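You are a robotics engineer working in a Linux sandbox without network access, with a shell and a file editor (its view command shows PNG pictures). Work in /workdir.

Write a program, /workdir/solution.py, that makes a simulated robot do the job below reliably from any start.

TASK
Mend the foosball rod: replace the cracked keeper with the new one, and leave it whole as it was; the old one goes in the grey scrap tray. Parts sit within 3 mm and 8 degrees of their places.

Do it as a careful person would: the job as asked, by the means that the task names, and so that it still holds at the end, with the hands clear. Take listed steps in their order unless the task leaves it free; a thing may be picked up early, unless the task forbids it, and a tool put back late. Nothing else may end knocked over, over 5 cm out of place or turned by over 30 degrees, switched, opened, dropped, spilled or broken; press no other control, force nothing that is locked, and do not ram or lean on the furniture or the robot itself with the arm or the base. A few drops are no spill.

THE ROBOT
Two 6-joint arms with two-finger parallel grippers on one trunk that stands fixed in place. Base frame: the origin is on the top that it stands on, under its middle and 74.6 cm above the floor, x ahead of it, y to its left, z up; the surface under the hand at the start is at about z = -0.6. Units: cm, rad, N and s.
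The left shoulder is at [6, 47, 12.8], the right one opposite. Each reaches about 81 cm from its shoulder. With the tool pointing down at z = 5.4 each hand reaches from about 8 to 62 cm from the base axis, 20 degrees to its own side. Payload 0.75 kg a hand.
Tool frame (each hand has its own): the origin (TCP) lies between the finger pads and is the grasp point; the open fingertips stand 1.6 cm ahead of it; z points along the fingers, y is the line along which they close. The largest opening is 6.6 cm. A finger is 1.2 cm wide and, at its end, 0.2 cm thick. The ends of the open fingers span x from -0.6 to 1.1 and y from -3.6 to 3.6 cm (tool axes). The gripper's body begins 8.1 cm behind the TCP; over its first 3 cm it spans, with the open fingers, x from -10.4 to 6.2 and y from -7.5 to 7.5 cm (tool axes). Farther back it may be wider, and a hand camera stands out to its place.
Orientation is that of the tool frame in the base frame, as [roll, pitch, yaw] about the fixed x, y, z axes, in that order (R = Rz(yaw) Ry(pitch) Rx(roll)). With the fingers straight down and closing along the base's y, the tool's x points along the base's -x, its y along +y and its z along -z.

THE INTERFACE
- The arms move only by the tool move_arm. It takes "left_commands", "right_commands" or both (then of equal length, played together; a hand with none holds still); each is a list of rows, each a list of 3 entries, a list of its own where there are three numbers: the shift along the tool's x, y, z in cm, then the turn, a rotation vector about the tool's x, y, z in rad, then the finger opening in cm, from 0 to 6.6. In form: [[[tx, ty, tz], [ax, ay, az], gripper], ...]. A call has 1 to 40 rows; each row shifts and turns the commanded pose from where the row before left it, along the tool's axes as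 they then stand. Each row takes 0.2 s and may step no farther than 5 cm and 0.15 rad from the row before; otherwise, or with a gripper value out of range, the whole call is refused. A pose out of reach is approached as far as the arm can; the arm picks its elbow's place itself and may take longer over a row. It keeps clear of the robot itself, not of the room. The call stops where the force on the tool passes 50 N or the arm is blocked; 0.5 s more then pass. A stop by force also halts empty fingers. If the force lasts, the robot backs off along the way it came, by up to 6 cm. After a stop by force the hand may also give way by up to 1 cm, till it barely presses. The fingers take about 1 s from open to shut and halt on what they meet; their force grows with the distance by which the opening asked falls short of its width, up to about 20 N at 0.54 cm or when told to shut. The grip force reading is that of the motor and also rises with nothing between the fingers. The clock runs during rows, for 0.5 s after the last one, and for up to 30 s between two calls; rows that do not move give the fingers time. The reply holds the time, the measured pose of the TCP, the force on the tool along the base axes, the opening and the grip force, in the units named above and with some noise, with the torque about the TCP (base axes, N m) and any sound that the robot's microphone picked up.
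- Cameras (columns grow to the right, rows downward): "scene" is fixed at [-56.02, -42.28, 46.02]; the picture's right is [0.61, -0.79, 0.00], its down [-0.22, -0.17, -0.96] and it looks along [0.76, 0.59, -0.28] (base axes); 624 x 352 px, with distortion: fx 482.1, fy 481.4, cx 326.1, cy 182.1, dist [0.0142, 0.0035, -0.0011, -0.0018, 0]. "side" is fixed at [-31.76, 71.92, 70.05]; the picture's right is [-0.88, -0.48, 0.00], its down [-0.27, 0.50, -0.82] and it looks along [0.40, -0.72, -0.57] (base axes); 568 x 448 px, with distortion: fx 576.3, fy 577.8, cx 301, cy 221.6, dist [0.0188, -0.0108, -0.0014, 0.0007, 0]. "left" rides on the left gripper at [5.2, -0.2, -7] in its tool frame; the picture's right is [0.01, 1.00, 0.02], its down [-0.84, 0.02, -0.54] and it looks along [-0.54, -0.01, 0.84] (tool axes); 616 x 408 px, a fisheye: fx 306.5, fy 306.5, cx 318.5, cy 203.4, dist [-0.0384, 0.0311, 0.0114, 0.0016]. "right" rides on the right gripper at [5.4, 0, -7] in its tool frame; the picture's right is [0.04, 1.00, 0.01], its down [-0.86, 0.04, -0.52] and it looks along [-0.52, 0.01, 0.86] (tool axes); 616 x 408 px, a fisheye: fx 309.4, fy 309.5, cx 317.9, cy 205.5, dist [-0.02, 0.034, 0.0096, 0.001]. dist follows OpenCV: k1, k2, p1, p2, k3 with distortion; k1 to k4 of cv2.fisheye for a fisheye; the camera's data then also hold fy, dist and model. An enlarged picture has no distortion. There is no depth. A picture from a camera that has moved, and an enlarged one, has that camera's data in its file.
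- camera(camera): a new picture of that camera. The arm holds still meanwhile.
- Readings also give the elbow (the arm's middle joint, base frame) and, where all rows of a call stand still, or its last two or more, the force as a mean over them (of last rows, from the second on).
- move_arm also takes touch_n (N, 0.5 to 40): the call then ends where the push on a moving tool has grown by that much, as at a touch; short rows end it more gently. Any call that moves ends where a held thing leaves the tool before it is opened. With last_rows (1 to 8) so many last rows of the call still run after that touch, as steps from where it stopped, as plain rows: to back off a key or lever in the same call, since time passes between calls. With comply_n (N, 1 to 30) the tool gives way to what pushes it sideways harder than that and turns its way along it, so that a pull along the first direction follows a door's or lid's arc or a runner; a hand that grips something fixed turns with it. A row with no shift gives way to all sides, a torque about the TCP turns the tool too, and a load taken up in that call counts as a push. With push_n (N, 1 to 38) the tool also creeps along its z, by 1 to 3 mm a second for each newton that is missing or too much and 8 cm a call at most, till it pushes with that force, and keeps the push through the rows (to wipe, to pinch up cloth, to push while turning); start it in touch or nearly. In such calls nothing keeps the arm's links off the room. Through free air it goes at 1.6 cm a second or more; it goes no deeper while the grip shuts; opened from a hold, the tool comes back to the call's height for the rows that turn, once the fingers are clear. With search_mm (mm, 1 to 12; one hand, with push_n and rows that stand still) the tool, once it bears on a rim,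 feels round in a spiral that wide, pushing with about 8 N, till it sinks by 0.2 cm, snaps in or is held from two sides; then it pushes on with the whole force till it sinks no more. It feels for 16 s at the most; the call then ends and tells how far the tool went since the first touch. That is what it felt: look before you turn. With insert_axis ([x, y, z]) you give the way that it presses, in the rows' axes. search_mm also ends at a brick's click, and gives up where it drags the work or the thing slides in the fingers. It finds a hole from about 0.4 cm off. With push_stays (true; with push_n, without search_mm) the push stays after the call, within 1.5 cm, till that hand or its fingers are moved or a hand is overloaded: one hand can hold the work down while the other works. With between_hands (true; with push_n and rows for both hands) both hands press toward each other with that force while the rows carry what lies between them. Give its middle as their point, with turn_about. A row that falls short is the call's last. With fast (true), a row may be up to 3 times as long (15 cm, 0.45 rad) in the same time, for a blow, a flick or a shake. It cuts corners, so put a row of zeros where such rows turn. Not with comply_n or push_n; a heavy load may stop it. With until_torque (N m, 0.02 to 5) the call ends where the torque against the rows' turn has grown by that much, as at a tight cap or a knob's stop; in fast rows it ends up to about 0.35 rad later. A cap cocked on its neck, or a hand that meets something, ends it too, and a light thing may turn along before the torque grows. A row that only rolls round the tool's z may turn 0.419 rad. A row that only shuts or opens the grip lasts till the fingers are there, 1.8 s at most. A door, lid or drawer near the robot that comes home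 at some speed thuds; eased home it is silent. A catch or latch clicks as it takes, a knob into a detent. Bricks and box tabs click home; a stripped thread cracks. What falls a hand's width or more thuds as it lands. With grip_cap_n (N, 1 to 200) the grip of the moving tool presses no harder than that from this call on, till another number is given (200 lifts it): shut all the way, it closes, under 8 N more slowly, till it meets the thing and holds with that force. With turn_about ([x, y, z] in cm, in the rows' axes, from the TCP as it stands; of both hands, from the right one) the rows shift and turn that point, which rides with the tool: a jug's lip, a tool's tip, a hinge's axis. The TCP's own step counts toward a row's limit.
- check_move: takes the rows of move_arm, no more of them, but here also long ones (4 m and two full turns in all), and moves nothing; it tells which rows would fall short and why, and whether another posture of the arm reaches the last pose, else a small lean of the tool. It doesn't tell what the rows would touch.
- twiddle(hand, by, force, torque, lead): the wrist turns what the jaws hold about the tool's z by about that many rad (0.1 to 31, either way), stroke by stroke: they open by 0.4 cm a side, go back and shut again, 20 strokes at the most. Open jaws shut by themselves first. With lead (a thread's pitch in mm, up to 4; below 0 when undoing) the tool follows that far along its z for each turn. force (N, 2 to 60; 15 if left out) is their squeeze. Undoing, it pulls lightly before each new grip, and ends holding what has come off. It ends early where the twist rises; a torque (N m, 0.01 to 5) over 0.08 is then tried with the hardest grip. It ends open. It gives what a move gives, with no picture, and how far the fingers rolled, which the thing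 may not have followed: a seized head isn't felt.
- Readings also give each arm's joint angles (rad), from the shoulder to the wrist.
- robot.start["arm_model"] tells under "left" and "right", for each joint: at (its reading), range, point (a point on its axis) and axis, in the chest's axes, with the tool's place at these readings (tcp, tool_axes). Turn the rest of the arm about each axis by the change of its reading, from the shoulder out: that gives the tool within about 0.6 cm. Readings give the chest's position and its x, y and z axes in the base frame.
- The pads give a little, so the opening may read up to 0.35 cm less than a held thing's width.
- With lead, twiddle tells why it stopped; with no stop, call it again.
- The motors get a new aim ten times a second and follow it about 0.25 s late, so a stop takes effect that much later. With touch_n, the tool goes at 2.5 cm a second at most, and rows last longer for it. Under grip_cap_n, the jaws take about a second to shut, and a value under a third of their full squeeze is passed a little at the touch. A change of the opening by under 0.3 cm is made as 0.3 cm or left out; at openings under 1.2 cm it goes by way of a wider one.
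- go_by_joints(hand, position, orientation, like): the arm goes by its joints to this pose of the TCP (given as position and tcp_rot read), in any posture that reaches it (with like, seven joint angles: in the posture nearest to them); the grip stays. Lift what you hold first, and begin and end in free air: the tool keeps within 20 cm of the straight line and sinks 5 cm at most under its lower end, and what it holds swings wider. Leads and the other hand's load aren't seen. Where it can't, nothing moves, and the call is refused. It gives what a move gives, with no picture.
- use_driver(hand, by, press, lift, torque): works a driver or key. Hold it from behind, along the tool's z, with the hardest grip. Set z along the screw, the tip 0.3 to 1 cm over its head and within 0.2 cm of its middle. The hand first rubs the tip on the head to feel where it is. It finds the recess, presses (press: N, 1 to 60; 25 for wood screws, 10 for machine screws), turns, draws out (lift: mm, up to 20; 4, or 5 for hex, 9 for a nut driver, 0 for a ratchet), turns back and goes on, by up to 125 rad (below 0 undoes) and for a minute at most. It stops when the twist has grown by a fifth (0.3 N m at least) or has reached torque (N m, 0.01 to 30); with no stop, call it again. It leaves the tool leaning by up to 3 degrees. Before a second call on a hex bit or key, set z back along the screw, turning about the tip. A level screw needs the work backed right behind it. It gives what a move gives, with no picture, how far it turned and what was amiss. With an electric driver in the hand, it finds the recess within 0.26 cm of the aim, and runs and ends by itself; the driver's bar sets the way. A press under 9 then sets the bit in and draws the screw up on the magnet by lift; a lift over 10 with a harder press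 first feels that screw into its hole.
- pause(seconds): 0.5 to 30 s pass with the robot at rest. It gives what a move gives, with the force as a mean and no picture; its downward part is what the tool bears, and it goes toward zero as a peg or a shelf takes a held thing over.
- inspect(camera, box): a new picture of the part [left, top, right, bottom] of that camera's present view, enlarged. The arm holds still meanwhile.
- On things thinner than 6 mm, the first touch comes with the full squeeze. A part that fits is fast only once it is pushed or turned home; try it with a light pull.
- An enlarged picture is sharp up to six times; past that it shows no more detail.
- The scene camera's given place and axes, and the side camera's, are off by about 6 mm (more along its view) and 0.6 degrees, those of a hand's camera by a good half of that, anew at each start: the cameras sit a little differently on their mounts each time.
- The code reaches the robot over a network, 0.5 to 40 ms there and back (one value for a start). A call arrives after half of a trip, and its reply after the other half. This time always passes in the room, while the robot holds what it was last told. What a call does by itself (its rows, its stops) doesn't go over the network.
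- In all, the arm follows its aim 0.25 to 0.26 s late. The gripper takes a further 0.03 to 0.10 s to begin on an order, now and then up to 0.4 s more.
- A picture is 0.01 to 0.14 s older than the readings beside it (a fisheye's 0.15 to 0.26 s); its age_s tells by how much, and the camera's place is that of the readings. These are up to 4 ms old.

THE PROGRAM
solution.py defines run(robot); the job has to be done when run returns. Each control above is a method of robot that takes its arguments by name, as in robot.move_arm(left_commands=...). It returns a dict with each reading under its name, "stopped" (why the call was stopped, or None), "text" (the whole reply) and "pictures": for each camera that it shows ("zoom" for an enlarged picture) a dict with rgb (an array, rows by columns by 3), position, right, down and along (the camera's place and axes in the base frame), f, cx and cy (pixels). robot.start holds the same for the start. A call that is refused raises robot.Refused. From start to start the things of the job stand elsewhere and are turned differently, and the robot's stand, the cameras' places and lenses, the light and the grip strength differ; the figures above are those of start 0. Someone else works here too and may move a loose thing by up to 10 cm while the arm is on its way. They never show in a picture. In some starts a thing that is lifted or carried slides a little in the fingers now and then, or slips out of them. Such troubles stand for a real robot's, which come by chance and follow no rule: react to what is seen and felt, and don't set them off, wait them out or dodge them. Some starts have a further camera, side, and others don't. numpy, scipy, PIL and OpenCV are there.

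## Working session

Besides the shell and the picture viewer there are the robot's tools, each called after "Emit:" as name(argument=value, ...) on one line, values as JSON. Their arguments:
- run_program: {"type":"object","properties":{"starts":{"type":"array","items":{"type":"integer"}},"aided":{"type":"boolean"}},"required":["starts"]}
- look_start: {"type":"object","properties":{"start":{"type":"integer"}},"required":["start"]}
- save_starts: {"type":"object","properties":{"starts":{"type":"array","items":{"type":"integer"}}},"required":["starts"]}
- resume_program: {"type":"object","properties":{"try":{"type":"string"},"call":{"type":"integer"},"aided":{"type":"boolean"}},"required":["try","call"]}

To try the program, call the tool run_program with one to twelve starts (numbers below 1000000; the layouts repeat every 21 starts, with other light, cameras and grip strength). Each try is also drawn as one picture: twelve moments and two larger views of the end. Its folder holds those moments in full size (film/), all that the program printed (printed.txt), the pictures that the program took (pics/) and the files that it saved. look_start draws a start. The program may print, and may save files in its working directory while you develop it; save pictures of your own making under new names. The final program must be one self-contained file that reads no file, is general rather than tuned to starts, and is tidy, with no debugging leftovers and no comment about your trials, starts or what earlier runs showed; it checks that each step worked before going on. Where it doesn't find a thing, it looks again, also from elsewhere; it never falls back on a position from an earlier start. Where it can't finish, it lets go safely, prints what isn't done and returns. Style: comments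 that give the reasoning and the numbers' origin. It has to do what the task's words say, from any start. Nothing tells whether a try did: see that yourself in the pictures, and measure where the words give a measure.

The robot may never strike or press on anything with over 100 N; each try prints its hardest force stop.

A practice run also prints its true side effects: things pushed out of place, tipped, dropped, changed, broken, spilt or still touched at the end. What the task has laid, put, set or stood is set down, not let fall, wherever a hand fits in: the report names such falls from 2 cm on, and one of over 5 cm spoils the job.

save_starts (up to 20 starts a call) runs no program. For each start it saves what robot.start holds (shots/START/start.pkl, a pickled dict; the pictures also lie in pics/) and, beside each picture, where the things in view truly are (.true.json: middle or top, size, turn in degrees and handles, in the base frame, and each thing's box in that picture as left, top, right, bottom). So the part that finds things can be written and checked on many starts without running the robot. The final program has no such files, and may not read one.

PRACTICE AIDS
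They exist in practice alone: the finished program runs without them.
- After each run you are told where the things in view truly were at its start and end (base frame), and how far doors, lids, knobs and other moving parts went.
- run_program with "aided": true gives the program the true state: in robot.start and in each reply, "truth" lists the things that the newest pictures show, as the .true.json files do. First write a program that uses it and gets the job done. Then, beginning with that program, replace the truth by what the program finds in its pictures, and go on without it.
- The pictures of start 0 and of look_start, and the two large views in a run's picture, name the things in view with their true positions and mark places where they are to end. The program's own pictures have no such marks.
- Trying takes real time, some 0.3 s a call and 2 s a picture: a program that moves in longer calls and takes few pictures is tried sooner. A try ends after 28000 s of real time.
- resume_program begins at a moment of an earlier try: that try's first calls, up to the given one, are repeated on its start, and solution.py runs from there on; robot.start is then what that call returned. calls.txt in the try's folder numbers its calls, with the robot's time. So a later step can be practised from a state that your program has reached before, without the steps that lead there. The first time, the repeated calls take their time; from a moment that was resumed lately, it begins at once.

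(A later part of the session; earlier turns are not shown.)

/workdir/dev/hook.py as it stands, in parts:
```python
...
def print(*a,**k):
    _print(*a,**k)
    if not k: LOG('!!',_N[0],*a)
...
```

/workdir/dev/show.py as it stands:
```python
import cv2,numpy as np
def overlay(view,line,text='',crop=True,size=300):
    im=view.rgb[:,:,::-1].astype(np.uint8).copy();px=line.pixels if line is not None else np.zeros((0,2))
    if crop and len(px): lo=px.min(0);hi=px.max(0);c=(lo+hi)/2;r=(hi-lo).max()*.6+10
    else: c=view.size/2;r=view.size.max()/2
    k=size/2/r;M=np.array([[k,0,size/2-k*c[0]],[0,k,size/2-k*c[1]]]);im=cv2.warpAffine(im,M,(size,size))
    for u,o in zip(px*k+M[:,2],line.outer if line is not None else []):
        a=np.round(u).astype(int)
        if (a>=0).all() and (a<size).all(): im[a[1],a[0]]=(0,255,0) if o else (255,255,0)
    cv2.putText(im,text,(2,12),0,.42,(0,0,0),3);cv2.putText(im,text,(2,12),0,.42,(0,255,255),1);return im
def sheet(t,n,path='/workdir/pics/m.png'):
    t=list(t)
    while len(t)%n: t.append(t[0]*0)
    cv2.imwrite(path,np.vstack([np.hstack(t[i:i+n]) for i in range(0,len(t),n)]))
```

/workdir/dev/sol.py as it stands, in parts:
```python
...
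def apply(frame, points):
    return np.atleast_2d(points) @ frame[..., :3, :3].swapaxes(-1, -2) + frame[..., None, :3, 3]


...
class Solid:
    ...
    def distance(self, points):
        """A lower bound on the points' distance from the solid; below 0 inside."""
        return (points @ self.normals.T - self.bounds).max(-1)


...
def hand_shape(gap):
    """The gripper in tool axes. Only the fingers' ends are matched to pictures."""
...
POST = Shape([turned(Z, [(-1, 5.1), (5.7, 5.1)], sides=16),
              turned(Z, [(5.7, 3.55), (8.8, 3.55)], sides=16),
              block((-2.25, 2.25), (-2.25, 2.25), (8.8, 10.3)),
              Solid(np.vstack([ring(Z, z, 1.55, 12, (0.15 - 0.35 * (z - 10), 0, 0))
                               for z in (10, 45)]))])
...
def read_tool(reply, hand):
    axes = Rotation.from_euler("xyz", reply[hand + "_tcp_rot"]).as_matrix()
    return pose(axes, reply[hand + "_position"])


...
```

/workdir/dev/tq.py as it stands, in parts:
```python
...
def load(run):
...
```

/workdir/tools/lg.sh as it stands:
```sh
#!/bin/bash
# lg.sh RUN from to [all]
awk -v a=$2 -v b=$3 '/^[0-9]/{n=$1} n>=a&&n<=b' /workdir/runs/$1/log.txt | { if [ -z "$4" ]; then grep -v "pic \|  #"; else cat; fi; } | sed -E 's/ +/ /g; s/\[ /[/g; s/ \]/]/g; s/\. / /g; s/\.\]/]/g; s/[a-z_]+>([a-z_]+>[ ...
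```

```bash
cd /workdir && W=170 tools/lg.sh 029_start54 86 185
```

```text
86 t78 r park>set_down>slide>relax 7 p [23.16 1.42 -7.86] F [3 -1 9] g 3.06 24.3
87 t80 r park>set_down>let_go>grip 5 p [23.18 1.42 -7.87] F [0 -1 1] g 4.56 0.1
88 t84 r park>set_down>let_go 14 p [24.54 1.46 -1.24] F [-1 0 -6] g 4.56 0.0
 => let_go bumper [10.73 1.17 -8.37 -0.61 -0.34 0.39]
92 t90 r retire>travel 19 p [21.35 12.21 14.7] F [5 -2 -5] g 4.56 0.1
 => stayed new [17.14 7.01 -1.32 0.02 -0.19 27.24]
 => stayed bumper [10.74 1.16 -8.36 -0.96 -0.24 0.28]
99 t96 l take_mounted>take>grip 5 p [-37.27 4.21 14.7] F [4 5 3] g 3.41 0.0
100 t102 l take_mounted>take>travel 27 p [-25.7 16.99 18.1] F [0 0 4] g 3.41 0.0
101 t108 l take_mounted>take>travel 27 p [-6.75 -5.35 2.56] F [1 0 5] g 3.41 0.1
 => stayed new [17.14 7.01 -1.34 0.06 -0.18 27.12]
107 t111 l take_mounted>take>settle 9 p [-3.6 -4.25 1.24] F [-6 -2 3] g 3.41 0.1
109 t113 l take_mounted>take>settle 9 p [-0.43 -2.97 0.44] F [-7 -3 3] g 3.41 0.0
110 t115 l take_mounted>take>settle 6 p [-0.43 -3.03 0.1] F [1 0 4] g 3.41 0.0
112 t117 l take_mounted>take>grip 5 p [-0.43 -3.06 0.08] F [1 -1 3] g 1.66 23.5
 => check_hold pin [-0.01 -0.03 -0.08 0.49 1.06 0.07] hand [0.59 0.02 0.66] x [-0.95 -0.01 -0.33]
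114 t119 l take_off>slide 5 p [-0.46 -3.07 0.1] F [11 6 -4] g 1.66 23.9
115 t121 l take_off>slide 9 p [-0.44 -3.09 0.14] F [11 9 -4] g 1.66 23.9
116 t124 l take_off>slide 9 p [-0.45 -3.11 0.13] F [9 13 -3] g 1.66 24.1
117 t126 l take_off>slide 9 p [-0.08 -5.45 0.05] F [5 6 -3] g 1.65 24.5 heard: pop
118 t128 l slide>relax 7 p [-0.19 -5.34 -0.03] F [2 1 -2] g 1.65 24.3
 => check_hold pin [2.27 0.25 -0.17 -0.19 2.16 -0.96] hand [0.57 0.01 0.66] x [-0.95 -0 -0.3]
120 t130 l step>take_off 8 p [-0.29 -5.24 0.45] F [0 -1 -7] g 1.65 23.8
121 t132 l take_off>slide 5 p [-0.27 -5.48 0.57] F [7 2 -5] g 1.65 24.2
122 t133 l take_off>slide 5 p [-0.22 -5.59 0.73] F [6 3 -7] g 1.65 23.9
123 t135 l take_off>slide 5 p [-0.25 -5.62 0.77] F [6 3 -7] g 1.65 24.0
124 t137 l take_off>slide 9 p [-0.33 -5.73 0.77] F [3 8 -8] g 1.65 23.6
125 t138 l take_off>slide 9 p [-0.32 -5.79 0.81] F [4 12 -5] g 1.66 23.1 left hand out of reach, approached as far as the arm can: row 2 (row 2: the arm would meet the ro
126 t140 l slide>relax 7 p [-0.37 -5.62 0.8] F [2 1 -2] g 1.65 24.3
 => check_hold pin [2.62 0.03 0.47 -1.07 -8.85 0.37] hand [0.58 0.01 0.66] x [-0.96 -0 -0.29]
130 t142 l take_off>slide 5 p [-0.46 -5.59 0.71] F [7 2 -3] g 1.65 24.1
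131 t144 l take_off>slide 9 p [-0.41 -5.75 0.7] F [7 4 -5] g 1.65 24.2
132 t146 l take_off>slide 5 p [-0.44 -5.79 0.7] F [6 6 -6] g 1.65 24.1
133 t148 l take_off>slide 9 p [-0.47 -5.86 0.74] F [7 10 -7] g 1.65 24.0
134 t149 l take_off>slide 9 p [-0.46 -5.88 0.75] F [6 10 -6] g 1.65 23.9 left hand out of reach, approached as far as the arm can: row 2 (row 2: the arm would meet the ro
135 t151 l slide>relax 7 p [-0.55 -5.77 0.69] F [1 1 -2] g 1.65 24.6
 => check_hold pin [2.75 -0.14 0.38 -1.59 -8.23 0.58] hand [0.57 0.01 0.67] x [-0.96 -0 -0.29]
!! 138 Setback: the lock pin didn't come off.
139 t153 l recover>relax 7 p [-0.55 -5.77 0.69] F [1 1 -2] g 1.65 24.0
140 t160 l retire>travel 28 p [-20.36 17.06 14.93] F [1 1 -5] g 1.65 23.8
141 t166 l retire>travel 27 p [-36.54 3.94 14.69] F [2 2 -4] g 1.65 24.1
 => stayed new [17.14 7 -1.33 -0 -0.17 27.21]
 => stayed bumper [10.74 1.15 -8.37 -1.04 -0.19 0.31]
148 t174 r take_mounted>take>grip 5 p [21.35 12.27 14.72] F [5 -2 -5] g 4.56 0.1
149 t180 r take_mounted>take>travel 23 p [11.14 8.24 11.05] F [7 1 -3] g 4.56 0.1
150 t185 r take_mounted>take>travel 23 p [2.74 0.06 7.05] F [7 2 -2] g 4.56 0.0
 => stayed new [17.14 7.01 -1.33 0.11 -0.17 27.13]
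156 t188 r take_mounted>take>settle 9 p [1.58 -0.08 3.77] F [0 1 3] g 4.56 0.0
158 t190 r take_mounted>take>settle 9 p [0.35 -0.21 0.57] F [-2 -1 4] g 4.56 0.0
159 t192 r take_mounted>take>settle 6 p [0.4 0.02 0.31] F [-8 -3 -1] g 4.56 0.1
161 t194 r take_mounted>take>grip 5 p [0.4 0.03 0.34] F [-9 -3 -0] g 2.74 23.8
 => check_hold old [0.02 0.05 -0.02 3.31 0.37 -0.03] hand [0.19 -0.01 0.48] x [-0.94 0 -0.34]
163 t196 r take_off>slide 5 p [0.74 0.02 0.36] F [-10 -2 -0] g 2.74 24.1
164 t197 r take_off>slide 5 p [1.49 -0.03 0.36] F [-9 -1 0] g 2.74 23.9
165 t199 r take_off>slide 5 p [2.61 -0.08 0.38] F [-9 -2 -0] g 2.74 23.5
166 t200 r take_off>slide 5 p [4.16 -0.03 0.45] F [-9 -2 -0] g 2.74 23.7
167 t202 r take_off>slide 5 p [5.68 0.01 0.49] F [-9 -2 -0] g 2.74 24.3
168 t204 r take_off>slide 5 p [7.19 0.01 0.49] F [-9 -2 0] g 2.74 23.6
169 t205 r take_off>slide 5 p [8.72 0.04 0.5] F [-9 -3 0] g 2.74 24.1
170 t207 r take_off>slide 5 p [10.21 0.05 0.49] F [-9 -2 -0] g 2.74 24.1
171 t208 r take_off>slide 5 p [11.64 0.05 0.51] F [-7 -2 0] g 2.74 23.9
172 t210 r take_off>slide 5 p [12.54 0.01 0.48] F [-8 -2 -0] g 2.74 24.1
173 t211 r take_off>slide 5 p [13.36 -0 0.5] F [-8 -1 -0] g 2.74 24.6
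174 t213 r take_off>slide 5 p [13.93 -0.01 0.53] F [-9 -2 -0] g 2.74 24.4
175 t214 r take_off>slide 5 p [14.36 0.01 0.53] F [-9 -1 -0] g 2.74 23.5
176 t216 r take_off>slide 5 p [14.71 -0.03 0.52] F [-8 -2 -0] g 2.74 23.7
177 t217 r take_off>slide 5 p [15.05 -0.09 0.66] F [-7 -2 -2] g 2.74 23.9
178 t219 r take_off>slide 5 p [15.28 -0.17 0.87] F [-8 -2 -2] g 2.74 24.4
179 t220 r take_off>slide 5 p [15.66 -0.22 0.92] F [-7 -2 -1] g 2.74 23.8
180 t222 r slide>relax 7 p [15.7 -0.15 0.92] F [-6 -2 -0] g 2.74 23.8
 => check_hold old [15.38 -0.12 0.5 3.11 0.33 -0.2] hand [0.17 -0.02 0.47] x [-0.94 0 -0.35]
184 t225 r take_off>lift 9 p [15.83 -0.15 3.85] F [-1 0 -6] g 2.74 24.0
```

```bash
cd /workdir && W=170 tools/lg.sh 029_start33 100 135
```

```text
 => stayed bumper [10.9 1.67 -8.38 1.05 -0.2 0.18]
102 t92 r take_off>take_mounted>take>grip 5 p [24.55 1.51 -1.15] F [-1 1 -6] g 3.32 0.1
103 t99 r take_off>take_mounted>take>travel 32 p [2.88 -3.59 7.28] F [-1 0 4] g 3.32 0.0
 => stayed new [17.13 6.99 -1.33 -0.03 -0.18 27.4]
109 t102 r take_off>take_mounted>take>settle 9 p [1.83 -2.98 4.16] F [-1 -1 4] g 3.32 0.0
111 t105 r take_off>take_mounted>take>settle 9 p [0.39 -2.27 0.82] F [-1 -1 4] g 3.32 0.1
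112 t106 r take_off>take_mounted>take>settle 6 p [0.47 -2.26 0.87] F [0 1 -5] g 3.32 0.0
114 t108 r take_off>take_mounted>take>grip 5 p [0.42 -2.29 0.99] F [1 2 -3] g 1.67 19.6
 => check_hold pin [-0.01 0.01 -0.01 -0.09 0.17 -0.31] hand [0.23 -0 1.1] x [0.98 0 -0.18]
116 t110 r take_off>slide 5 p [0.41 -2.28 0.99] F [6 6 0] g 1.67 20.2
117 t112 r take_off>slide 9 p [0.39 -2.28 1] F [3 8 0] g 1.67 19.8 right hand out of reach, approached as far as the arm can: row 6 (row 6: the arm would meet the robot's
118 t114 r take_off>slide>relax 7 p [0.39 -2.29 1.01] F [1 0 0] g 1.67 19.6
 => check_hold pin [-0.01 -0.04 -0 -0.16 -0.18 -1.03] hand [0.22 -0 1.11] x [0.98 0 -0.18]
120 t115 r take_off>slide 5 p [0.39 -2.29 0.99] F [4 5 -0] g 1.67 20.1
121 t118 r take_off>slide 9 p [0.39 -2.29 0.98] F [-1 7 0] g 1.67 20.1
122 t119 r take_off>slide 9 p [0.39 -2.3 0.98] F [-2 10 0] g 1.67 20.0 right hand out of reach, approached as far as the arm can: row 6 (row 6: the arm would meet the rob
123 t121 r take_off>slide>relax 7 p [0.39 -2.3 1] F [-6 -4 -0] g 1.67 19.9
 => check_hold pin [0 -0.03 0.01 0.12 -0.03 -1.04] hand [0.24 -0 1.08] x [0.98 0 -0.18]
127 t123 r take_off>slide 5 p [0.39 -2.29 1] F [1 1 0] g 1.67 20.3
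128 t125 r take_off>slide 9 p [0.39 -2.29 1.01] F [1 5 -0] g 1.67 19.9
129 t127 r take_off>slide 9 p [0.38 -2.3 1.01] F [0 10 -1] g 1.67 19.6 right hand out of reach, approached as far as the arm can: row 6 (row 6: the arm would meet the rob
130 t129 r take_off>slide>relax 7 p [0.39 -2.3 1.03] F [-1 -3 0] g 1.67 20.2
 => check_hold pin [0.01 -0.04 0.04 0.19 -0.35 -1.26] hand [0.23 -0 1.09] x [0.98 0 -0.19]
!! 133 Setback: the lock pin didn't come off.
134 t131 r recover>relax 7 p [0.38 -2.3 1.03] F [2 -1 -0] g 1.67 20.7
135 t133 r let_go>grip 5 p [0.36 -2.18 1.21] F [3 1 -4] g 3.47 0.1
```

```bash
cd /workdir && grep -n "thread" runs/029_start54/log.txt | grep " l " | head -1; W=150 tools/lg.sh 029_start54 268 345
```

```text
706:285 t365 l step>put_on>thread>carry>travel 31 p [-0.32 -6.18  4.09] F [-9. -2. -3.] g 1.65 24.3
268 t332 r press>slide 5 p [0.91 -0.07 0.95] F [11 3 1] g 2.76 23.6
269 t333 r press>slide 5 p [0.38 -0.08 0.98] F [11 3 1] g 2.76 23.8
270 t335 r press>slide 5 p [-0.1 -0.06 0.98] F [11 2 1] g 2.76 24.2
271 t336 r press>slide 5 p [-0.29 -0.07 0.97] F [19 3 3] g 2.76 24.1
272 t338 r press>slide 5 p [-0.33 -0.07 0.94] F [24 4 4] g 2.76 23.9
273 t340 r press>slide 9 p [-0.33 -0.07 0.94] F [23 2 6] g 2.76 24.0
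274 t343 r press>slide 9 p [-0.33 -0.07 0.94] F [27 3 8] g 2.76 24.6
275 t345 r press>slide 9 p [-0.33 -0.07 0.94] F [36 4 5] g 2.76 23.7
276 t347 r press>slide>relax 7 p [-0.33 -0.07 0.95] F [17 3 -1] g 2.76 23.7
 => check_hold new [-0.01 -0.07 0.02 -0.05 -0.5 -0.03] hand [0.4 -0 0.92] x [-1 -0 0.1]
278 t350 r let_go>grip 5 p [-0.33 -0.08 0.94] F [1 0 -0] g 4.25 0.1
279 t353 r put_on>let_go 14 p [0.04 -0.03 7.45] F [1 0 -5] g 4.25 0.0
 => let_go new [-0.02 -0.06 0 1.4 -0.04 0.01]
283 t358 r retire>travel 20 p [21.31 12.65 14.95] F [-7 0 3] g 4.25 0.0
 => check_hold pin [-6.49 -37.06 14.06 -7.79 -28.35 67.61] hand [0.57 0.01 0.7] x [-0.96 -0 -0.29]
285 t365 l thread>carry>travel 31 p [-0.32 -6.18 4.09] F [-9 -2 -3] g 1.65 24.3
 => check_hold pin [3.06 -0.23 3.64 -0.96 -11.12 -0.13] hand [0.57 0.01 0.69] x [-0.96 0 -0.29]
289 t368 l put_on>thread 8 p [-0.11 -6.14 1.66] F [-0 -1 3] g 1.65 24.2
 => check_hold pin [3.17 0.02 1.05 0 -12.39 -0.01] hand [0.57 0 0.68] x [-0.96 0 -0.29]
291 t369 l put_on>thread 6 p [-0.16 -5.72 1.45] F [1 -0 4] g 1.65 24.0
 => check_hold pin [2.75 -0.02 0.88 0.05 -12.19 0.04] hand [0.58 0.01 0.67] x [-0.96 -0 -0.29]
295 t371 l put_on>thread 6 p [-0.13 -5.44 1.33] F [-0 -0 3] g 1.65 23.8
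 => check_hold pin [2.46 0.01 0.74 0.04 -11.7 -0.08] hand [0.58 0.01 0.67] x [-0.96 -0 -0.29]
297 t373 l put_on>thread 6 p [-0.12 -5.44 1.33] F [2 1 4] g 1.65 24.8
 => check_hold pin [2.46 0.01 0.74 0.03 -11.7 -0.14] hand [0.58 0.01 0.66] x [-0.96 -0 -0.29]
299 t375 l thread>slide 5 p [-0.12 -5.44 1.33] F [2 1 3] g 1.65 24.3
300 t377 l thread>slide 9 p [-0.35 -4.98 1.13] F [4 -1 1] g 1.65 23.9 left hand out of reach, approached as far as the arm can: row 6 (row 6: the arm 
301 t377 l thread>slide 5 p [-0.35 -4.98 1.13] F [4 1 1] g 1.65 23.7 left hand out of reach, approached as far as the arm can: row 1 (row 1: the arm w
302 t379 l thread>slide>relax 7 p [-0.35 -4.98 1.12] F [-1 -1 -1] g 1.65 24.2
 => check_hold pin [2 -0.23 0.57 -0.23 -11.27 0.29] hand [0.59 0.01 0.65] x [-0.96 -0 -0.29]
304 t382 l put_on>thread 8 p [-0.14 -4.78 0.53] F [0 1 4] g 1.65 24.3
305 t383 l thread>press>slide 5 p [-0.15 -4.76 0.45] F [-5 -2 1] g 1.65 24.3
306 t386 l thread>press>slide 9 p [-0.16 -4.44 0.47] F [-7 -5 0] g 1.65 23.9
307 t387 l thread>press>slide 5 p [-0.16 -4.44 0.47] F [-8 -5 -0] g 1.65 24.5
308 t389 l thread>press>slide 9 p [-0.17 -4.32 0.47] F [1 -6 -4] g 1.65 23.9 left hand out of reach, approached as far as the arm can: row 6 (row 6: t
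309 t390 l thread>press>slide 5 p [-0.17 -4.32 0.47] F [2 -6 -3] g 1.65 23.7 left hand out of reach, approached as far as the arm can: row 1 (row 1: t
310 t392 l thread>press>slide>relax 7 p [-0.14 -4.32 0.47] F [1 0 -2] g 1.65 23.9
 => check_hold pin [1.22 0.01 0.04 0.31 0.02 0.54] hand [0.59 0.01 0.7] x [-0.96 -0 -0.29]
312 t393 l thread>press>slide 5 p [-0.1 -4.32 0.31] F [-9 -5 8] g 1.65 24.5
313 t395 l thread>press>slide 9 p [-0.06 -4.1 0.34] F [-1 -4 5] g 1.65 24.0 left hand out of reach, approached as far as the arm can: row 6 (row 6: th
314 t396 l thread>press>slide 5 p [-0.06 -4.04 0.35] F [-1 -3 5] g 1.65 23.6 left hand out of reach, approached as far as the arm can: row 1 (row 1: t
315 t398 l thread>press>slide>relax 7 p [-0.08 -4.04 0.32] F [-5 -3 -0] g 1.65 24.1
 => check_hold pin [0.97 0.06 -0.15 0.31 1.87 0.86] hand [0.57 0.01 0.69] x [-0.97 -0 -0.26]
317 t399 l thread>slide 5 p [-0.1 -4.05 0.34] F [7 3 -5] g 1.65 24.2
318 t402 l thread>slide 9 p [-0.07 -4.67 0.28] F [7 2 -2] g 1.65 24.3
319 t403 l thread>slide 5 p [0.05 -5.15 0.32] F [7 1 -2] g 1.65 23.6
320 t405 l thread>slide 5 p [0.05 -5.29 0.32] F [6 4 -2] g 1.65 24.4
321 t406 l thread>slide 5 p [0.02 -5.31 0.33] F [6 4 -3] g 1.65 23.9
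322 t407 l thread>slide 9 p [0.02 -5.31 0.33] F [5 4 -2] g 1.65 23.6 left hand out of reach, approached as far as the arm can: row 1 (row 1: the arm w
323 t409 l thread>slide>relax 7 p [0.02 -5.31 0.33] F [4 2 -1] g 1.65 24.0
 => check_hold pin [2.2 0.14 -0.12 0.34 2.26 1.64] hand [0.58 0.01 0.68] x [-0.97 -0 -0.25]
327 t412 l put_on>thread 9 p [-0.1 -6.22 1.71] F [0 -0 -6] g 1.65 23.8
 => check_hold pin [3.3 0.04 1.09 0.43 -12.63 -0.42] hand [0.57 0.01 0.66] x [-0.97 -0 -0.26]
329 t413 l put_on>thread 6 p [-0.23 -5.82 1.72] F [-6 -1 -1] g 1.65 23.8
 => check_hold pin [2.9 -0.08 1.1 0.24 -12.33 -0.14] hand [0.58 0.01 0.66] x [-0.96 -0 -0.26]
333 t416 l put_on>thread 6 p [-0.23 -5.81 1.72] F [-5 -2 -1] g 1.65 23.8
 => check_hold pin [2.89 -0.08 1.1 0.19 -12.39 -0.15] hand [0.57 0 0.66] x [-0.96 -0 -0.27]
335 t416 l put_on>thread 6 p [-0.23 -5.81 1.73] F [-6 -3 -1] g 1.65 24.3 left hand out of reach, approached as far as the arm can: row 1 (row 1: the a
 => check_hold pin [2.89 -0.08 1.09 0.11 -12.41 -0.2] hand [0.57 0 0.66] x [-0.96 -0 -0.27]
337 t417 l thread>slide 5 p [-0.23 -5.81 1.74] F [-5 -2 -1] g 1.65 23.6 left hand out of reach, approached as far as the arm can: row 1 (row 1: the ar
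338 t419 l thread>slide>relax 7 p [-0.34 -5.89 1.66] F [-3 -1 -1] g 1.65 23.6
 => check_hold pin [2.95 -0.19 1.06 -0.25 -12.5 -0.14] hand [0.57 0 0.66] x [-0.96 -0 -0.26]
340 t420 l put_on>thread 8 p [-0.41 -5.96 1.08] F [3 1 3] g 1.65 23.8 left hand out of reach, approached as far as the arm can: row 3 (row 3: the arm 
341 t422 l thread>press>slide 5 p [-0.28 -5.9 1.14] F [-6 -2 0] g 1.65 23.8
342 t424 l thread>press>slide 9 p [-0.27 -5.5 1.28] F [-7 -4 1] g 1.65 23.7
343 t426 l thread>press>slide 5 p [-0.26 -5.5 1.25] F [-7 -6 1] g 1.65 23.6
344 t428 l thread>press>slide 9 p [-0.28 -5.5 1.26] F [-7 -9 -2] g 1.65 23.9 left hand out of reach, approached as far as the arm can: row 6 (row 6: t
345 t430 l thread>press>slide>relax 7 p [-0.45 -5.38 1.21] F [-2 -0 -1] g 1.65 23.9
```

```bash
cd /workdir && grep -E "^(300|308|313|125|322) " runs/029_start54/log.txt | cut -c90-400; W=110 tools/lg.sh 029_start54 420 470; grep -c "out of reach" runs/02[389]_*/log.txt | grep -v ":0"
```

```text
and out of reach, approached as far as the arm can: row 2 (row 2: the arm would meet the robot's body; short by 0.3 cm and 0.0 rad)
eft hand out of reach, approached as far as the arm can: row 6 (row 6: the arm would meet the robot's body; short by 0.5 cm and 0.0 rad)
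23.9 left hand out of reach, approached as far as the arm can: row 6 (row 6: the arm would meet the robot's body; short by 0.6 cm and 0.0 rad)
24.0 left hand out of reach, approached as far as the arm can: row 6 (row 6: the arm would meet the robot's body; short by 0.4 cm and 0.0 rad)
eft hand out of reach, approached as far as the arm can: row 1 (row 1: the arm would meet the robot's body; short by 0.4 cm and 0.0 rad)
420 t499 l thread>slide 5 p [0.22 -5.72 1.99] F [-3 3 -4] g 1.65 24.0
421 t500 l thread>slide 9 p [0.22 -5.72 1.99] F [-3 3 -3] g 1.65 24.1 left hand out of reach, approached as fa
422 t502 l thread>slide>relax 7 p [0.17 -5.7 1.99] F [-2 1 -2] g 1.65 24.6
 => check_hold pin [2.63 0.33 1.37 0.95 -6.88 2.67] hand [0.48 0.01 0.83] x [-0.92 -0.01 -0.4]
!! 425 Setback: the lock pin doesn't go in.
426 t504 l recover>relax 7 p [0.18 -5.71 1.99] F [5 1 -0] g 1.65 23.5
 => check_hold pin [2.65 0.28 1.2 0.19 -3.42 3.3] hand [0.49 0.01 0.84] x [-0.94 -0.01 -0.35]
428 t511 l thread>carry>travel 31 p [-0.66 -6.37 4.3] F [-6 -2 3] g 1.65 23.8
 => check_hold pin [3.23 -0.05 3.82 0.74 -12.54 1.06] hand [0.5 0.03 0.97] x [-0.94 0 -0.34]
432 t514 l put_on>thread 8 p [-0.68 -5.99 1.53] F [1 0 4] g 1.65 23.9
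 => check_hold pin [2.96 -0.01 1.08 0.02 -12.2 -0.11] hand [0.46 0.02 1.02] x [-0.94 0.01 -0.34]
434 t516 l put_on>thread 6 p [-0.69 -5.9 1.32] F [1 -1 5] g 1.65 23.8
 => check_hold pin [2.87 0.01 0.88 0.05 -12.13 0.67] hand [0.48 0.03 1.02] x [-0.94 0.01 -0.33]
438 t518 l put_on>thread 6 p [-0.72 -5.51 1.22] F [0 -1 4] g 1.65 23.9
 => check_hold pin [2.51 0 0.77 -0.11 -11.82 -0.45] hand [0.45 0.02 1.04] x [-0.94 0.01 -0.34]
440 t520 l put_on>thread 6 p [-0.78 -5.17 1.06] F [-7 -1 2] g 1.65 23.9
 => check_hold pin [2.17 -0.02 0.6 -0.31 -12.03 -0.12] hand [0.43 0.02 1.07] x [-0.94 0 -0.34]
442 t521 l thread>slide 5 p [-0.73 -4.89 1.2] F [-6 -3 1] g 1.65 24.4
443 t523 l thread>slide 5 p [-0.65 -4.73 1.25] F [-8 -4 0] g 1.65 23.9
444 t524 l thread>slide 5 p [-0.62 -4.7 1.23] F [-8 -6 -0] g 1.65 24.1
445 t527 l thread>slide 9 p [-0.7 -4.24 1.08] F [-7 -6 3] g 1.65 23.9
446 t529 l thread>slide>relax 7 p [-0.69 -4.24 1.09] F [0 0 -1] g 1.65 23.9
 => check_hold pin [1.23 0.08 0.59 -0.57 -11.92 0.05] hand [0.43 0.01 1.07] x [-0.94 0 -0.34]
448 t531 l put_on>thread 8 p [-0.67 -4.42 0.33] F [3 0 2] g 1.65 23.9
449 t532 l thread>press>slide 5 p [-0.67 -4.41 0.29] F [-10 -6 1] g 1.65 23.9
450 t535 l thread>press>slide 9 p [-0.71 -4.12 0.3] F [-5 -6 1] g 1.65 23.5
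451 t536 l thread>press>slide 5 p [-0.72 -3.86 0.29] F [-4 -7 -1] g 1.65 24.0
452 t538 l thread>press>slide 5 p [-0.73 -3.78 0.29] F [-5 -7 -1] g 1.65 24.2
453 t540 l thread>press>slide>relax 7 p [-0.75 -3.78 0.3] F [4 2 -2] g 1.65 24.4
 => check_hold pin [0.67 0.03 -0.02 0.05 0.11 -0.31] hand [0.44 0.01 1.06] x [-0.94 0 -0.34]
455 t542 l press>slide 5 p [-0.72 -3.75 0.31] F [-8 -5 3] g 1.65 24.1
456 t544 l press>slide 9 p [-0.73 -3.69 0.31] F [-7 -9 1] g 1.65 23.7
457 t546 l press>slide 9 p [-0.76 -3.57 0.25] F [-6 -12 -2] g 1.65 24.3
458 t548 l press>slide 9 p [-0.76 -3.52 0.27] F [-8 -18 -1] g 1.65 24.5
459 t551 l press>slide 9 p [-0.84 -3.05 0.3] F [-7 -20 -2] g 1.65 24.9 heard: snap
460 t553 l press>slide>relax 7 p [-0.82 -3.07 0.29] F [3 1 -4] g 1.65 24.1
 => check_hold pin [-0.03 -0.06 -0.02 -0.74 0.95 -0.2] hand [0.46 0.01 1.03] x [-0.94 -0 -0.35]
462 t555 l let_go>grip 5 p [-0.72 -3.1 0.49] F [-0 -1 0] g 3.45 0.1
463 t558 l put_on>let_go 14 p [-6.69 -5.49 3.37] F [8 1 -5] g 3.45 0.0
 => let_go pin [-0.01 -0.03 0.03 -0.8 0.26 -0.19]
467 t564 l retire>travel 26 p [-27.62 16.55 16.71] F [1 1 -5] g 3.45 0.1
468 t570 l retire>travel 25 p [-36.63 3.92 14.95] F [2 6 4] g 3.45 0.0
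runs/023_start220/log.txt:1
runs/023_start222/log.txt:11
runs/028_start306/log.txt:4
runs/029_start12/log.txt:3
runs/029_start17/log.txt:1
runs/029_start29/log.txt:21
runs/029_start33/log.txt:20
runs/029_start54/log.txt:26
```

```bash
cd /workdir && cat src/c_world.py; cat dev/mock.py
```

```text
# ---------------------------------------------------------------------------
# What is known of the room: a tree of frames under one Kalman filter.
# ---------------------------------------------------------------------------

HANDS = ("left", "right")
JOINTS = [0, 1, 3, 4, 5, 6]  # the third of the seven listed angles is no joint on this arm


def read_tool(reply, hand):
    axes = Rotation.from_euler("xyz", reply[hand + "_tcp_rot"]).as_matrix()
    return pose(axes, reply[hand + "_position"])


def read_camera(picture):
    axes = np.column_stack([picture["right"], picture["down"], picture["along"]])
    return pose(Rotation.from_matrix(axes).as_matrix(), picture["position"])


class Chain:
    """An arm's kinematics, for one posture or a stack of them."""

    def __init__(self, model, chest):
        self.at = np.array(model["at"])[JOINTS]
        self.low, self.high = np.array(model["range"])[JOINTS].T
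        self.points = np.array(model["point"])[JOINTS] + chest
        self.axes = unit(np.array(model["axis"])[JOINTS])
        axes = Rotation.from_matrix(np.array(model["tool_axes"]).T).as_matrix()
        self.end = pose(axes, model["tcp"] + chest)

    def forward(self, angles):
        """The tool's pose, and each joint's point and axis."""
        turns = shift(self.points) @ spin(self.axes * (angles - self.at)[..., None]) \
            @ shift(-self.points)
        links = np.stack(list(itertools.accumulate(np.moveaxis(turns, -3, 0), np.matmul)), -3)
        return (links[..., 5, :, :] @ self.end, (links @ shift(self.points))[..., :3, 3],
                (links[..., :3, :3] @ self.axes[:, :, None])[..., 0])

    def tool(self, angles):
        return self.forward(angles)[0]

    def rates(self, angles):
        """The tool's pose, and its motion in its own axes per radian of each joint."""
        tool, points, axes = self.forward(angles)
        sweep = np.cross(axes, tool[..., None, :3, 3] - points)
        both = np.concatenate([sweep @ tool[..., :3, :3], axes @ tool[..., :3, :3]], -1)
        return tool, both.swapaxes(-1, -2)

    def solve(self, goals, seed):
        """Angles for each goal, by damped Newton steps; nan where it is out of reach."""
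        angles = np.broadcast_to(seed, goals.shape[:-2] + (6,)).copy()
        lever = np.repeat([1.0, 20.0], 3)  # turns count by the hand's length
        for _ in range(30):
            tool, rates = self.rates(angles)
            miss, rates = offset(tool, goals) * lever, rates * lever[:, None]
            if np.abs(miss).max() < 1e-3:
                break
            back = rates.swapaxes(-1, -2)
            step = np.linalg.solve(back @ rates + 0.05 * np.eye(6), back @ miss[..., None])[..., 0]
            angles += step / np.maximum(np.abs(step).max(-1, keepdims=True) / 0.5, 1)
        angles = (angles + np.pi) % (2 * np.pi) - np.pi
        return np.where(length(miss)[..., None] < 0.02, angles, np.nan)

    def leeway(self, angles):
        """How far, in rad, a posture is from the joints' ends, from a stretched
        elbow and from a straight wrist, where the tool can't be steered well."""
        room = np.minimum(angles - self.low, self.high - angles).min(-1)
        return np.nan_to_num(np.min([room, angles[..., 2] - 0.3, angles[..., 4] - 0.15], 0), nan=-1)


def spread(cm, rad):
    return np.r_[np.broadcast_to(cm, 3), np.broadcast_to(rad, 3)]


class World:
    """Each frame has a pose in its parent and six error terms in the filter.

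    A hand's frame hangs on its arm's, whose terms are the offsets between the
    joints' readings and their true angles. So every picture that shows a known
    thing also calibrates the camera and the arm that took it.
    """

    def __init__(self, start):
        self.frames, self.covariance = {}, np.zeros((0, 0))
        self.chains, self.angles, self.offsets, self.mounts = {}, {}, {}, {}
        self.put("post", None, pose(), spread(0, 0), POST)
        for hand in HANDS:
            self.chains[hand] = Chain(start["arm_model"][hand], np.array(start["chest position"]))
            self.angles[hand] = np.array(start[hand + "_joint angles"])[JOINTS]
            self.offsets[hand] = np.zeros(6)
            self.mounts[hand] = inv(read_tool(start, hand)) @ read_camera(start["pictures"][hand])
            # Offsets of this size give the stated 2 to 6 degrees at the fingers.
            self.put(hand + " arm", None, pose(), [0.02, 0.025, 0.025, 0.035, 0.045, 0.035])
            self.put(hand, hand + " arm", pose(), spread(0.03, 0.002), hand_shape(6.6))
            self.put(hand + " eye", hand, self.mounts[hand], spread(0.3, 0.006))
            self.put(hand + " forearm", None, pose(), spread(0, 0), FOREARM)
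            self.follow(hand, read_tool(start, hand))
        self.fixed = [camera for camera in start["pictures"] if camera not in HANDS]
        for camera in self.fixed:  # stated: off by 6 mm, more along the view, and 0.6 degrees
            self.put(camera + " eye", None, read_camera(start["pictures"][camera]),
                     spread(0.8, 0.011))

    def put(self, name, parent, local, doubt, shape=None):
        """Sets a frame afresh, with these standard errors along its parent's axes."""
        if name not in self.frames:
            count = len(self.covariance)
            self.frames[name] = SimpleNamespace(terms=slice(count, count + 6), shape=None)
            self.covariance = np.pad(self.covariance, (0, 6))
        frame = self.frames[name]
        frame.parent, frame.local, frame.shape = parent, local, shape
        self.covariance[frame.terms] = self.covariance[:, frame.terms] = 0
        self.loosen(name, doubt)

    def loosen(self, name, doubt):
        frame = self.frames[name]
        axes = np.kron(np.eye(2), frame.local[:3, :3])
        self.covariance[frame.terms, frame.terms] += (axes.T * np.square(doubt)) @ axes

    def trace(self, name, trial=None):
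        """A frame's pose in the base frame and its motion per error term."""
        if name is None:
            return pose(), np.zeros((6, len(self.covariance)))
        frame = self.frames[name]
        above, rates = self.trace(frame.parent, trial)
        change = np.zeros(6) if trial is None else trial[frame.terms]
        if name.endswith(" arm"):
            hand = name.split()[0]
            local, own = self.chains[hand].rates(self.angles[hand] + self.offsets[hand] + change)
        else:
            local, own = nudged(frame.local, change), np.eye(6)
        rates = adjoint(inv(local)) @ rates
        rates[:, frame.terms] = own
        return above @ local, rates

    def between(self, origin, name, trial=None):
        """The same as trace, but as seen from another frame."""
        (first, first_rates), (second, rates) = self.trace(origin, trial), self.trace(name, trial)
        local = inv(first) @ second
        return local, rates - adjoint(inv(local)) @ first_rates

    def place(self, name, origin=None):
        return self.between(origin, name)[0]

    def doubt(self, name, origin):
        rates = self.between(origin, name)[1]
        return np.sqrt(np.abs(np.diag(rates @ self.covariance @ rates.T)))

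    def attach(self, name, parent):
        """From now on the frame rides with this parent."""
        frame, mapping = self.frames[name], np.eye(len(self.covariance))
        frame.local, mapping[frame.terms] = self.between(parent, name)
        frame.parent = parent
        self.covariance = mapping @ self.covariance @ mapping.T

    def accept(self, change, covariance):
        self.covariance = (covariance + covariance.T) / 2
        for name, frame in self.frames.items():
            if name.endswith(" arm"):
                self.offsets[name.split()[0]] += change[frame.terms]
            else:
                frame.local = nudged(frame.local, change[frame.terms])

    def follow(self, hand, reading, joints=None):
        """Takes in a new reading of the tool, which is steadier than the joints' own."""
        chain, frame = self.chains[hand], self.frames[hand]
        angles = chain.solve(reading, self.angles[hand] if joints is None else joints)
        # What the offsets don't explain (0.4 mm, 2 mrad) changes over half a radian.
        keep = np.exp(-length(angles - self.angles[hand]) / 0.5 - 0.005)
        frame.local = nudged(pose(), keep * offset(pose(), frame.local))
        self.covariance[frame.terms] *= keep
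        self.covariance[:, frame.terms] *= keep
        self.loosen(hand, spread(0.04, 0.002) * np.sqrt(1 - keep ** 2))
        self.angles[hand] = angles
        _, points, axes = chain.forward(angles + self.offsets[hand])
        back = unit(np.cross(axes[4], np.cross(points[2] - points[4], axes[4])))
        self.frames[hand + " forearm"].local = pose(
            np.column_stack([np.cross(axes[4], back), axes[4], back]), points[4])

    def bodies(self):
        return [name for name, frame in self.frames.items() if frame.shape]
"""mock.py first last : the whole job, kinematically, on made-up layouts"""
import pickle,sys,time,traceback
import sol
from sol import *
np.set_printoptions(precision=1,suppress=True,linewidth=220)
O=pickle.load(open('/workdir/dev/offs0.pkl','rb'))+pickle.load(open('/workdir/dev/offs1.pkl','rb'))
HOLD=[block((-3.5,3.5),(-3,3),(0,.8)),block((-2.1,2.1),(-1.9,1.9),(0,3.4))]
def layout(n):
    r=np.random.default_rng(n);u=r.uniform
    while True:
        d=u(9.3,21.5);yaw=-104+(d-9.7)*1.2+r.normal(0,3);post=np.array([r.normal(0,1.7),-d,0]);S=spin(yaw*DEG*Z)@shift(-post)@shift(u(9,10)*Z)
        hold=np.array([u(10,18),u(-16,-6.5),TABLE]);tray=np.array([r.normal(-17.9,.6),r.normal(-15.3,1.2),TABLE]);new=np.array([u(-4,22),u(-10,10.5),-1.35])
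        if length(new[:2]-hold[:2])>8 and length(new[:2]-post[:2])>8.5 and length(new[:2]-(min(new[0],14),0))>3.5 and length(hold[:2]-post[:2])>9.5 and post[0]-tray[0]>14.5: break
    return S,shift(new)@spin(u(0,7)*Z),shift(tray)@spin(r.normal(0,8)*DEG*Z),shift(hold)@spin(u(0,7)*Z),O[r.integers(len(O))],r.integers(20)
def make(n):
    S,new,tray,hold,(D,off,E),k=layout(n);s=pickle.load(open(f'/workdir/shots/{k}/start.pkl','rb'));sol.RANDOM=np.random.default_rng(0)
    job=Job(SimpleNamespace(start=s,Refused=KeyError));w=job.world;w.offsets={h:v.copy() for h,v in off.items()};job.log=log=[];job.near=[9,'']
    w.put('stand',None,E@S,spread(0,0),STAND)
    def survey():
        for a in job.arms: w.follow(a.hand,a.chain.tool(a.angles),a.angles)
        for k in('old','pin','bumper'): w.frames[k].shape=PARTS[k].shape
        w.put('new','stand',new,spread(0,0),PARTS['new'].shape);w.put('tray','stand',tray,spread(0,0),TRAYS[0])
        w.put("leaflet","stand",shift((0,max(9,new[1,3]+2.5),TABLE))@LEAN,spread(0,0),Shape([block((-30,30),(0,20),(3,30))]))
        for a in job.arms: job.retire(a)
    job.survey=survey;e=job.eyes;e.look=lambda *a:True;e.clutter=lambda sp,c:0.2+(length(sp[:,:2]-hold[:2,3])<8.5)
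    def go(a,path):
        if np.isnan(path).any(): raise Setback('NAN path')
        T=inv(w.place('stand')@hold)@a.chain.tool(path+w.offsets[a.hand]);P=hand_shape(round(a.gap,1)).skin
        if a.held: P=np.vstack([P,apply(w.place(a.held,a.hand),PARTS[a.held].shape.skin)])
        c=min(x.distance(apply(T,P)).min() for x in HOLD)
        if c<job.near[0]: job.near=[round(c,1),'>'.join(f.name for f in traceback.extract_stack()[-6:-2])+f':{a.held}']
        w.follow(a.hand,a.chain.tool(path[-1]),path[-1]);return True
    def slide(a,way,dist,limit,until=None):
        a.heard=''
        if way[2]<-.9:
            dist=min(dist,max(apply(job.at(a.held),PARTS[a.held].shape.corners)[:,2].min()-TABLE-.4*(length(job.at(a.held)[:2,3]-tray[:2,3])<7),0))
        elif until and dist>=job.misfit(a.held)[0]: dist=job.misfit(a.held)[0];a.heard='snap'
        q=a.posture(shift(np.linspace(0,dist,20)[:,None]*way)@a.tool,a.angles);ok=a.chain.leeway(q)>0
        P=apply(a.chain.tool(np.nan_to_num(q)),hand_shape(round(a.gap,1)).skin);ok&=np.min([x.distance(P).min(-1) for x in POST.solids],0)>-.15
        if not ok.all(): log.append(f'slide short {a.held} {ok.sum()}')
        ok=np.minimum.accumulate(ok)
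        if ok.any(): go(a,q[ok])
    def grip(a,g):
        a.gap=g or min((length(w.place(p,a.hand)[:3,3]),job.width(p,w.place(a.hand,p))) for p in PARTS if not job.held(p))[1]-.1;w.frames[a.hand].shape=hand_shape(round(a.gap,1))
    for a in job.arms:
        a.play=lambda p,a=a:go(a,p);a.relax=lambda:None;a.slide=lambda *k,a=a:slide(a,*k);a.grip=lambda g,a=a:grip(a,g)
    sa=job.shift_aside;job.shift_aside=lambda a,p:(log.append('shift '+p),sa(a,p))
    to=job.take_off;job.take_off=lambda a,p:(log.append('RIGHT') if p=='pin' and a is job.right else 0,to(a,p))
    sol.print=lambda t:log.append(t[9:-1].replace('the ',''))
    return job
if __name__=='__main__':
  for n in eval(sys.argv[1]):
    t=time.time();job=make(n);S,new=layout(n)[:2]
    try: job.mend()
    except Exception: job.log.append(traceback.format_exc()[-300:])
    L=[f'{k}'+(f' x{c}' if (c:=len(list(g)))>1 else '') for k,g in itertools.groupby(job.log)]
    print(n,'FAIL' if job.undone() else 'ok','post',job.at('post')[:2,3],'new',new[:2,3],f'{time.time()-t:.0f}s',*(['HOLD',*job.near] if job.near[0]<.3 else []),'; '.join(L),flush=True)
```

```bash
cd /workdir && export OMP_NUM_THREADS=1 && cat dev/z9.py; cat tools/pics.py; grep -n "pic " runs/029_start54/log.txt | awk -F: '{split($2,a," "); if (a[1]>284 && a[1]<335) print $2}' | cut -c1-40
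```

```text
import sys
from replay import replay
import plan
g=replay(sys.argv[1],int(sys.argv[2]));globals().update({k:v for k,v in g.items() if not k.startswith('_') and k not in('run','print')});w=job.world;L,R=job.arms
def why(arm,T,gap):
    q=arm.posture(T[None]);o=[f'lee{arm.chain.leeway(q)[0]:.2f}']
    if arm.chain.leeway(q)[0]<0: return o[0]
    B=set(w.bodies());t=arm.clearance(q,B,gap,fine=True)[0];o.append(f'table/guard{t:.1f}')
    for b in B:
        c=arm.clearance(q,B-{b},gap,fine=True)[0]
        if c<min(1.5,t): o.append(f'{b}{c:.1f}')
    return ' '.join(o)
d=plan.d
exec(sys.argv[3])
import sys,cv2,glob,numpy as np,os;sys.path.insert(0,'/workdir/dev')
from show import sheet
if os.path.exists('/workdir/pics/m.png'): os.remove('/workdir/pics/m.png')
S=int(sys.argv[2]);t=[];D=f'/workdir/runs/{sys.argv[1]}'
calls=[l.split()[0] for l in open(D+'/calls.txt') if l.split()[3:4] in(['inspect'],['camera'])];files=sorted([f for f in glob.glob(D+'/pics/*.png') if '/000_' not in f],key=lambda f:int(os.path.basename(f).split('_')[0]))
for n in sys.argv[3:]:
    im=cv2.imread(files[calls.index(n)]);k=S/max(im.shape);im=cv2.resize(im,None,fx=k,fy=k,interpolation=cv2.INTER_AREA)
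    o=np.zeros((S,S,3),np.uint8);o[:im.shape[0],:im.shape[1]]=im[:S,:S];cv2.putText(o,n,(2,12),0,.45,(0,255,255),1);t.append(o)
sheet(t,min(len(t),1240//S))
286 pic left step>put_on>thread>carry>ch
287 pic scene step>put_on>thread>carry>c
288 pic side step>put_on>thread>carry>ch
290 pic left step>put_on>thread>check_ho
292 pic left step>put_on>thread>check_ho
293 pic scene step>put_on>thread>check_h
294 pic side step>put_on>thread>check_ho
296 pic left step>put_on>thread>check_ho
298 pic left step>put_on>thread>check_ho
303 pic left step>put_on>thread>check_ho
311 pic left step>put_on>thread>check_ho
316 pic left step>put_on>thread>check_ho
324 pic left step>put_on>thread>check_ho
325 pic scene step>put_on>thread>check_h
326 pic side step>put_on>thread>check_ho
328 pic left step>put_on>thread>check_ho
330 pic left step>put_on>thread>check_ho
331 pic scene step>put_on>thread>check_h
332 pic side step>put_on>thread>check_ho
334 pic left step>put_on>thread>check_ho
```

```bash
cd /workdir && export OMP_NUM_THREADS=1 && cat > dev/z10.py <<'EOF'
import sys,pickle
from sol import *
np.set_printoptions(precision=2,suppress=True,linewidth=200)
s,R=pickle.load(open(f'/workdir/runs/{sys.argv[1]}/replies.pkl','rb'))
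for n in eval(sys.argv[2]):
    k,a,o=R[n-1]
    if k!='move_arm': continue
    h='left' if 'left_commands' in a else 'right'
    T=read_tool(o,h);sk=hand_shape(1.7).skin;P=apply(T,sk);D=np.array([x.distance(P) for x in POST.solids]);i,j=np.unravel_index(D.argmin(),D.shape)
    print(n,'oor' if 'out of reach' in o['text'] else '   ',round(D.min(),2),'solid',i,'hand pt',sk[j],'base',P[j])
EOF
cd dev && python3 z10.py 029_start54 "[109,110,117,120,125,134,289,299,300,304,308,313,322,335,432,442,448,459]"; python3 z10.py 028_start306 "range(105,135)"
```

```text
109     2.0 solid 0 hand pt [-1.8  -3.15 -2.9 ] base [5.91 3.03 7.43]
110     1.83 solid 0 hand pt [-1.8  -3.15 -2.9 ] base [5.9  3.06 7.12]
117     0.94 solid 1 hand pt [-1.8  -1.25 -2.9 ] base [3.56 2.64 8.78]
120     1.02 solid 1 hand pt [-1.26 -1.16 -1.6 ] base [4.28 1.56 9.29]
125 oor 0.67 solid 1 hand pt [-0.98 -2.09 -0.8 ] base [3.95 1.44 8.42]
134 oor 0.63 solid 1 hand pt [-0.98 -2.09 -0.8 ] base [3.87 1.6  8.35]
289     0.26 solid 3 hand pt [-6.7  2.4 -9.8] base [-3.17  1.67 21.13]
299     0.09 solid 3 hand pt [-7.62  2.4  -9.8 ] base [-3.54  1.63 20.7 ]
300 oor 0.22 solid 3 hand pt [-7.62  2.4  -9.8 ] base [-3.08  1.66 20.48]
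304     0.21 solid 3 hand pt [-5.78  2.4  -9.8 ] base [-2.83  1.75 18.26]
308 oor 0.22 solid 3 hand pt [-5.78  2.4  -9.8 ] base [-2.36  1.68 18.21]
313 oor 0.13 solid 3 hand pt [-5.78  2.4  -9.8 ] base [-2.16  1.54 18.08]
322 oor 0.16 solid 3 hand pt [-4.85  2.4  -9.8 ] base [-2.51  1.66 18.2 ]
335 oor 0.4 solid 3 hand pt [-7.62  2.4  -9.8 ] base [-3.49  1.87 21.41]
432     0.54 solid 1 hand pt [-0.98 -2.09 -0.8 ] base [3.62 1.82 9.27]
442     1.45 solid 1 hand pt [-0.98 -2.09 -0.8 ] base [4.71 1.57 8.94]
448     1.79 solid 0 hand pt [-1.8  -3.15 -2.9 ] base [4.54 3.62 7.49]
459     2.21 solid 0 hand pt [-1.53 -2.8  -2.4 ] base [6.24 2.92 7.6 ]
105     1.9 solid 3 hand pt [-9.48  2.4  -9.8 ] base [-4.01  3.45 22.17]
107     0.5 solid 3 hand pt [-8.55  2.4  -9.8 ] base [-2.63  1.96 19.11]
109     0.42 solid 3 hand pt [-8.55  2.4  -9.8 ] base [-2.66  1.9  18.92]
111     0.38 solid 3 hand pt [-8.55  2.4  -9.8 ] base [-2.71  1.88 18.91]
112     0.29 solid 3 hand pt [-8.55  2.4  -9.8 ] base [-2.79  1.81 18.88]
113     0.3 solid 3 hand pt [-8.55  2.4  -9.8 ] base [-2.81  1.83 18.86]
114     0.33 solid 3 hand pt [-8.55  2.4  -9.8 ] base [-2.98  1.88 18.83]
115     0.36 solid 3 hand pt [-7.62  2.4  -9.8 ] base [-2.28  1.74 18.96]
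116     -0.32 solid 1 hand pt [-0.44 -1.38  0.8 ] base [3.08 0.01 8.48]
117     -0.32 solid 1 hand pt [-0.44 -1.38  0.8 ] base [3.08 0.01 8.48]
121     0.66 solid 3 hand pt [-6.7  2.4 -9.8] base [-4.07  2.21 21.83]
122     31.12 solid 3 hand pt [-10.4  -2.4  -9.8] base [14.35 24.55 34.87]
129     23.65 solid 3 hand pt [-10.4   2.4  -9.8] base [ 12.34 -16.14  33.6 ]
130     14.81 solid 3 hand pt [-10.4  -2.4  -9.8] base [  3.71 -13.36  29.32]
131     5.21 solid 3 hand pt [ 2.8 -7.5 -8.1] base [ 1.5  -2.97 24.6 ]
```

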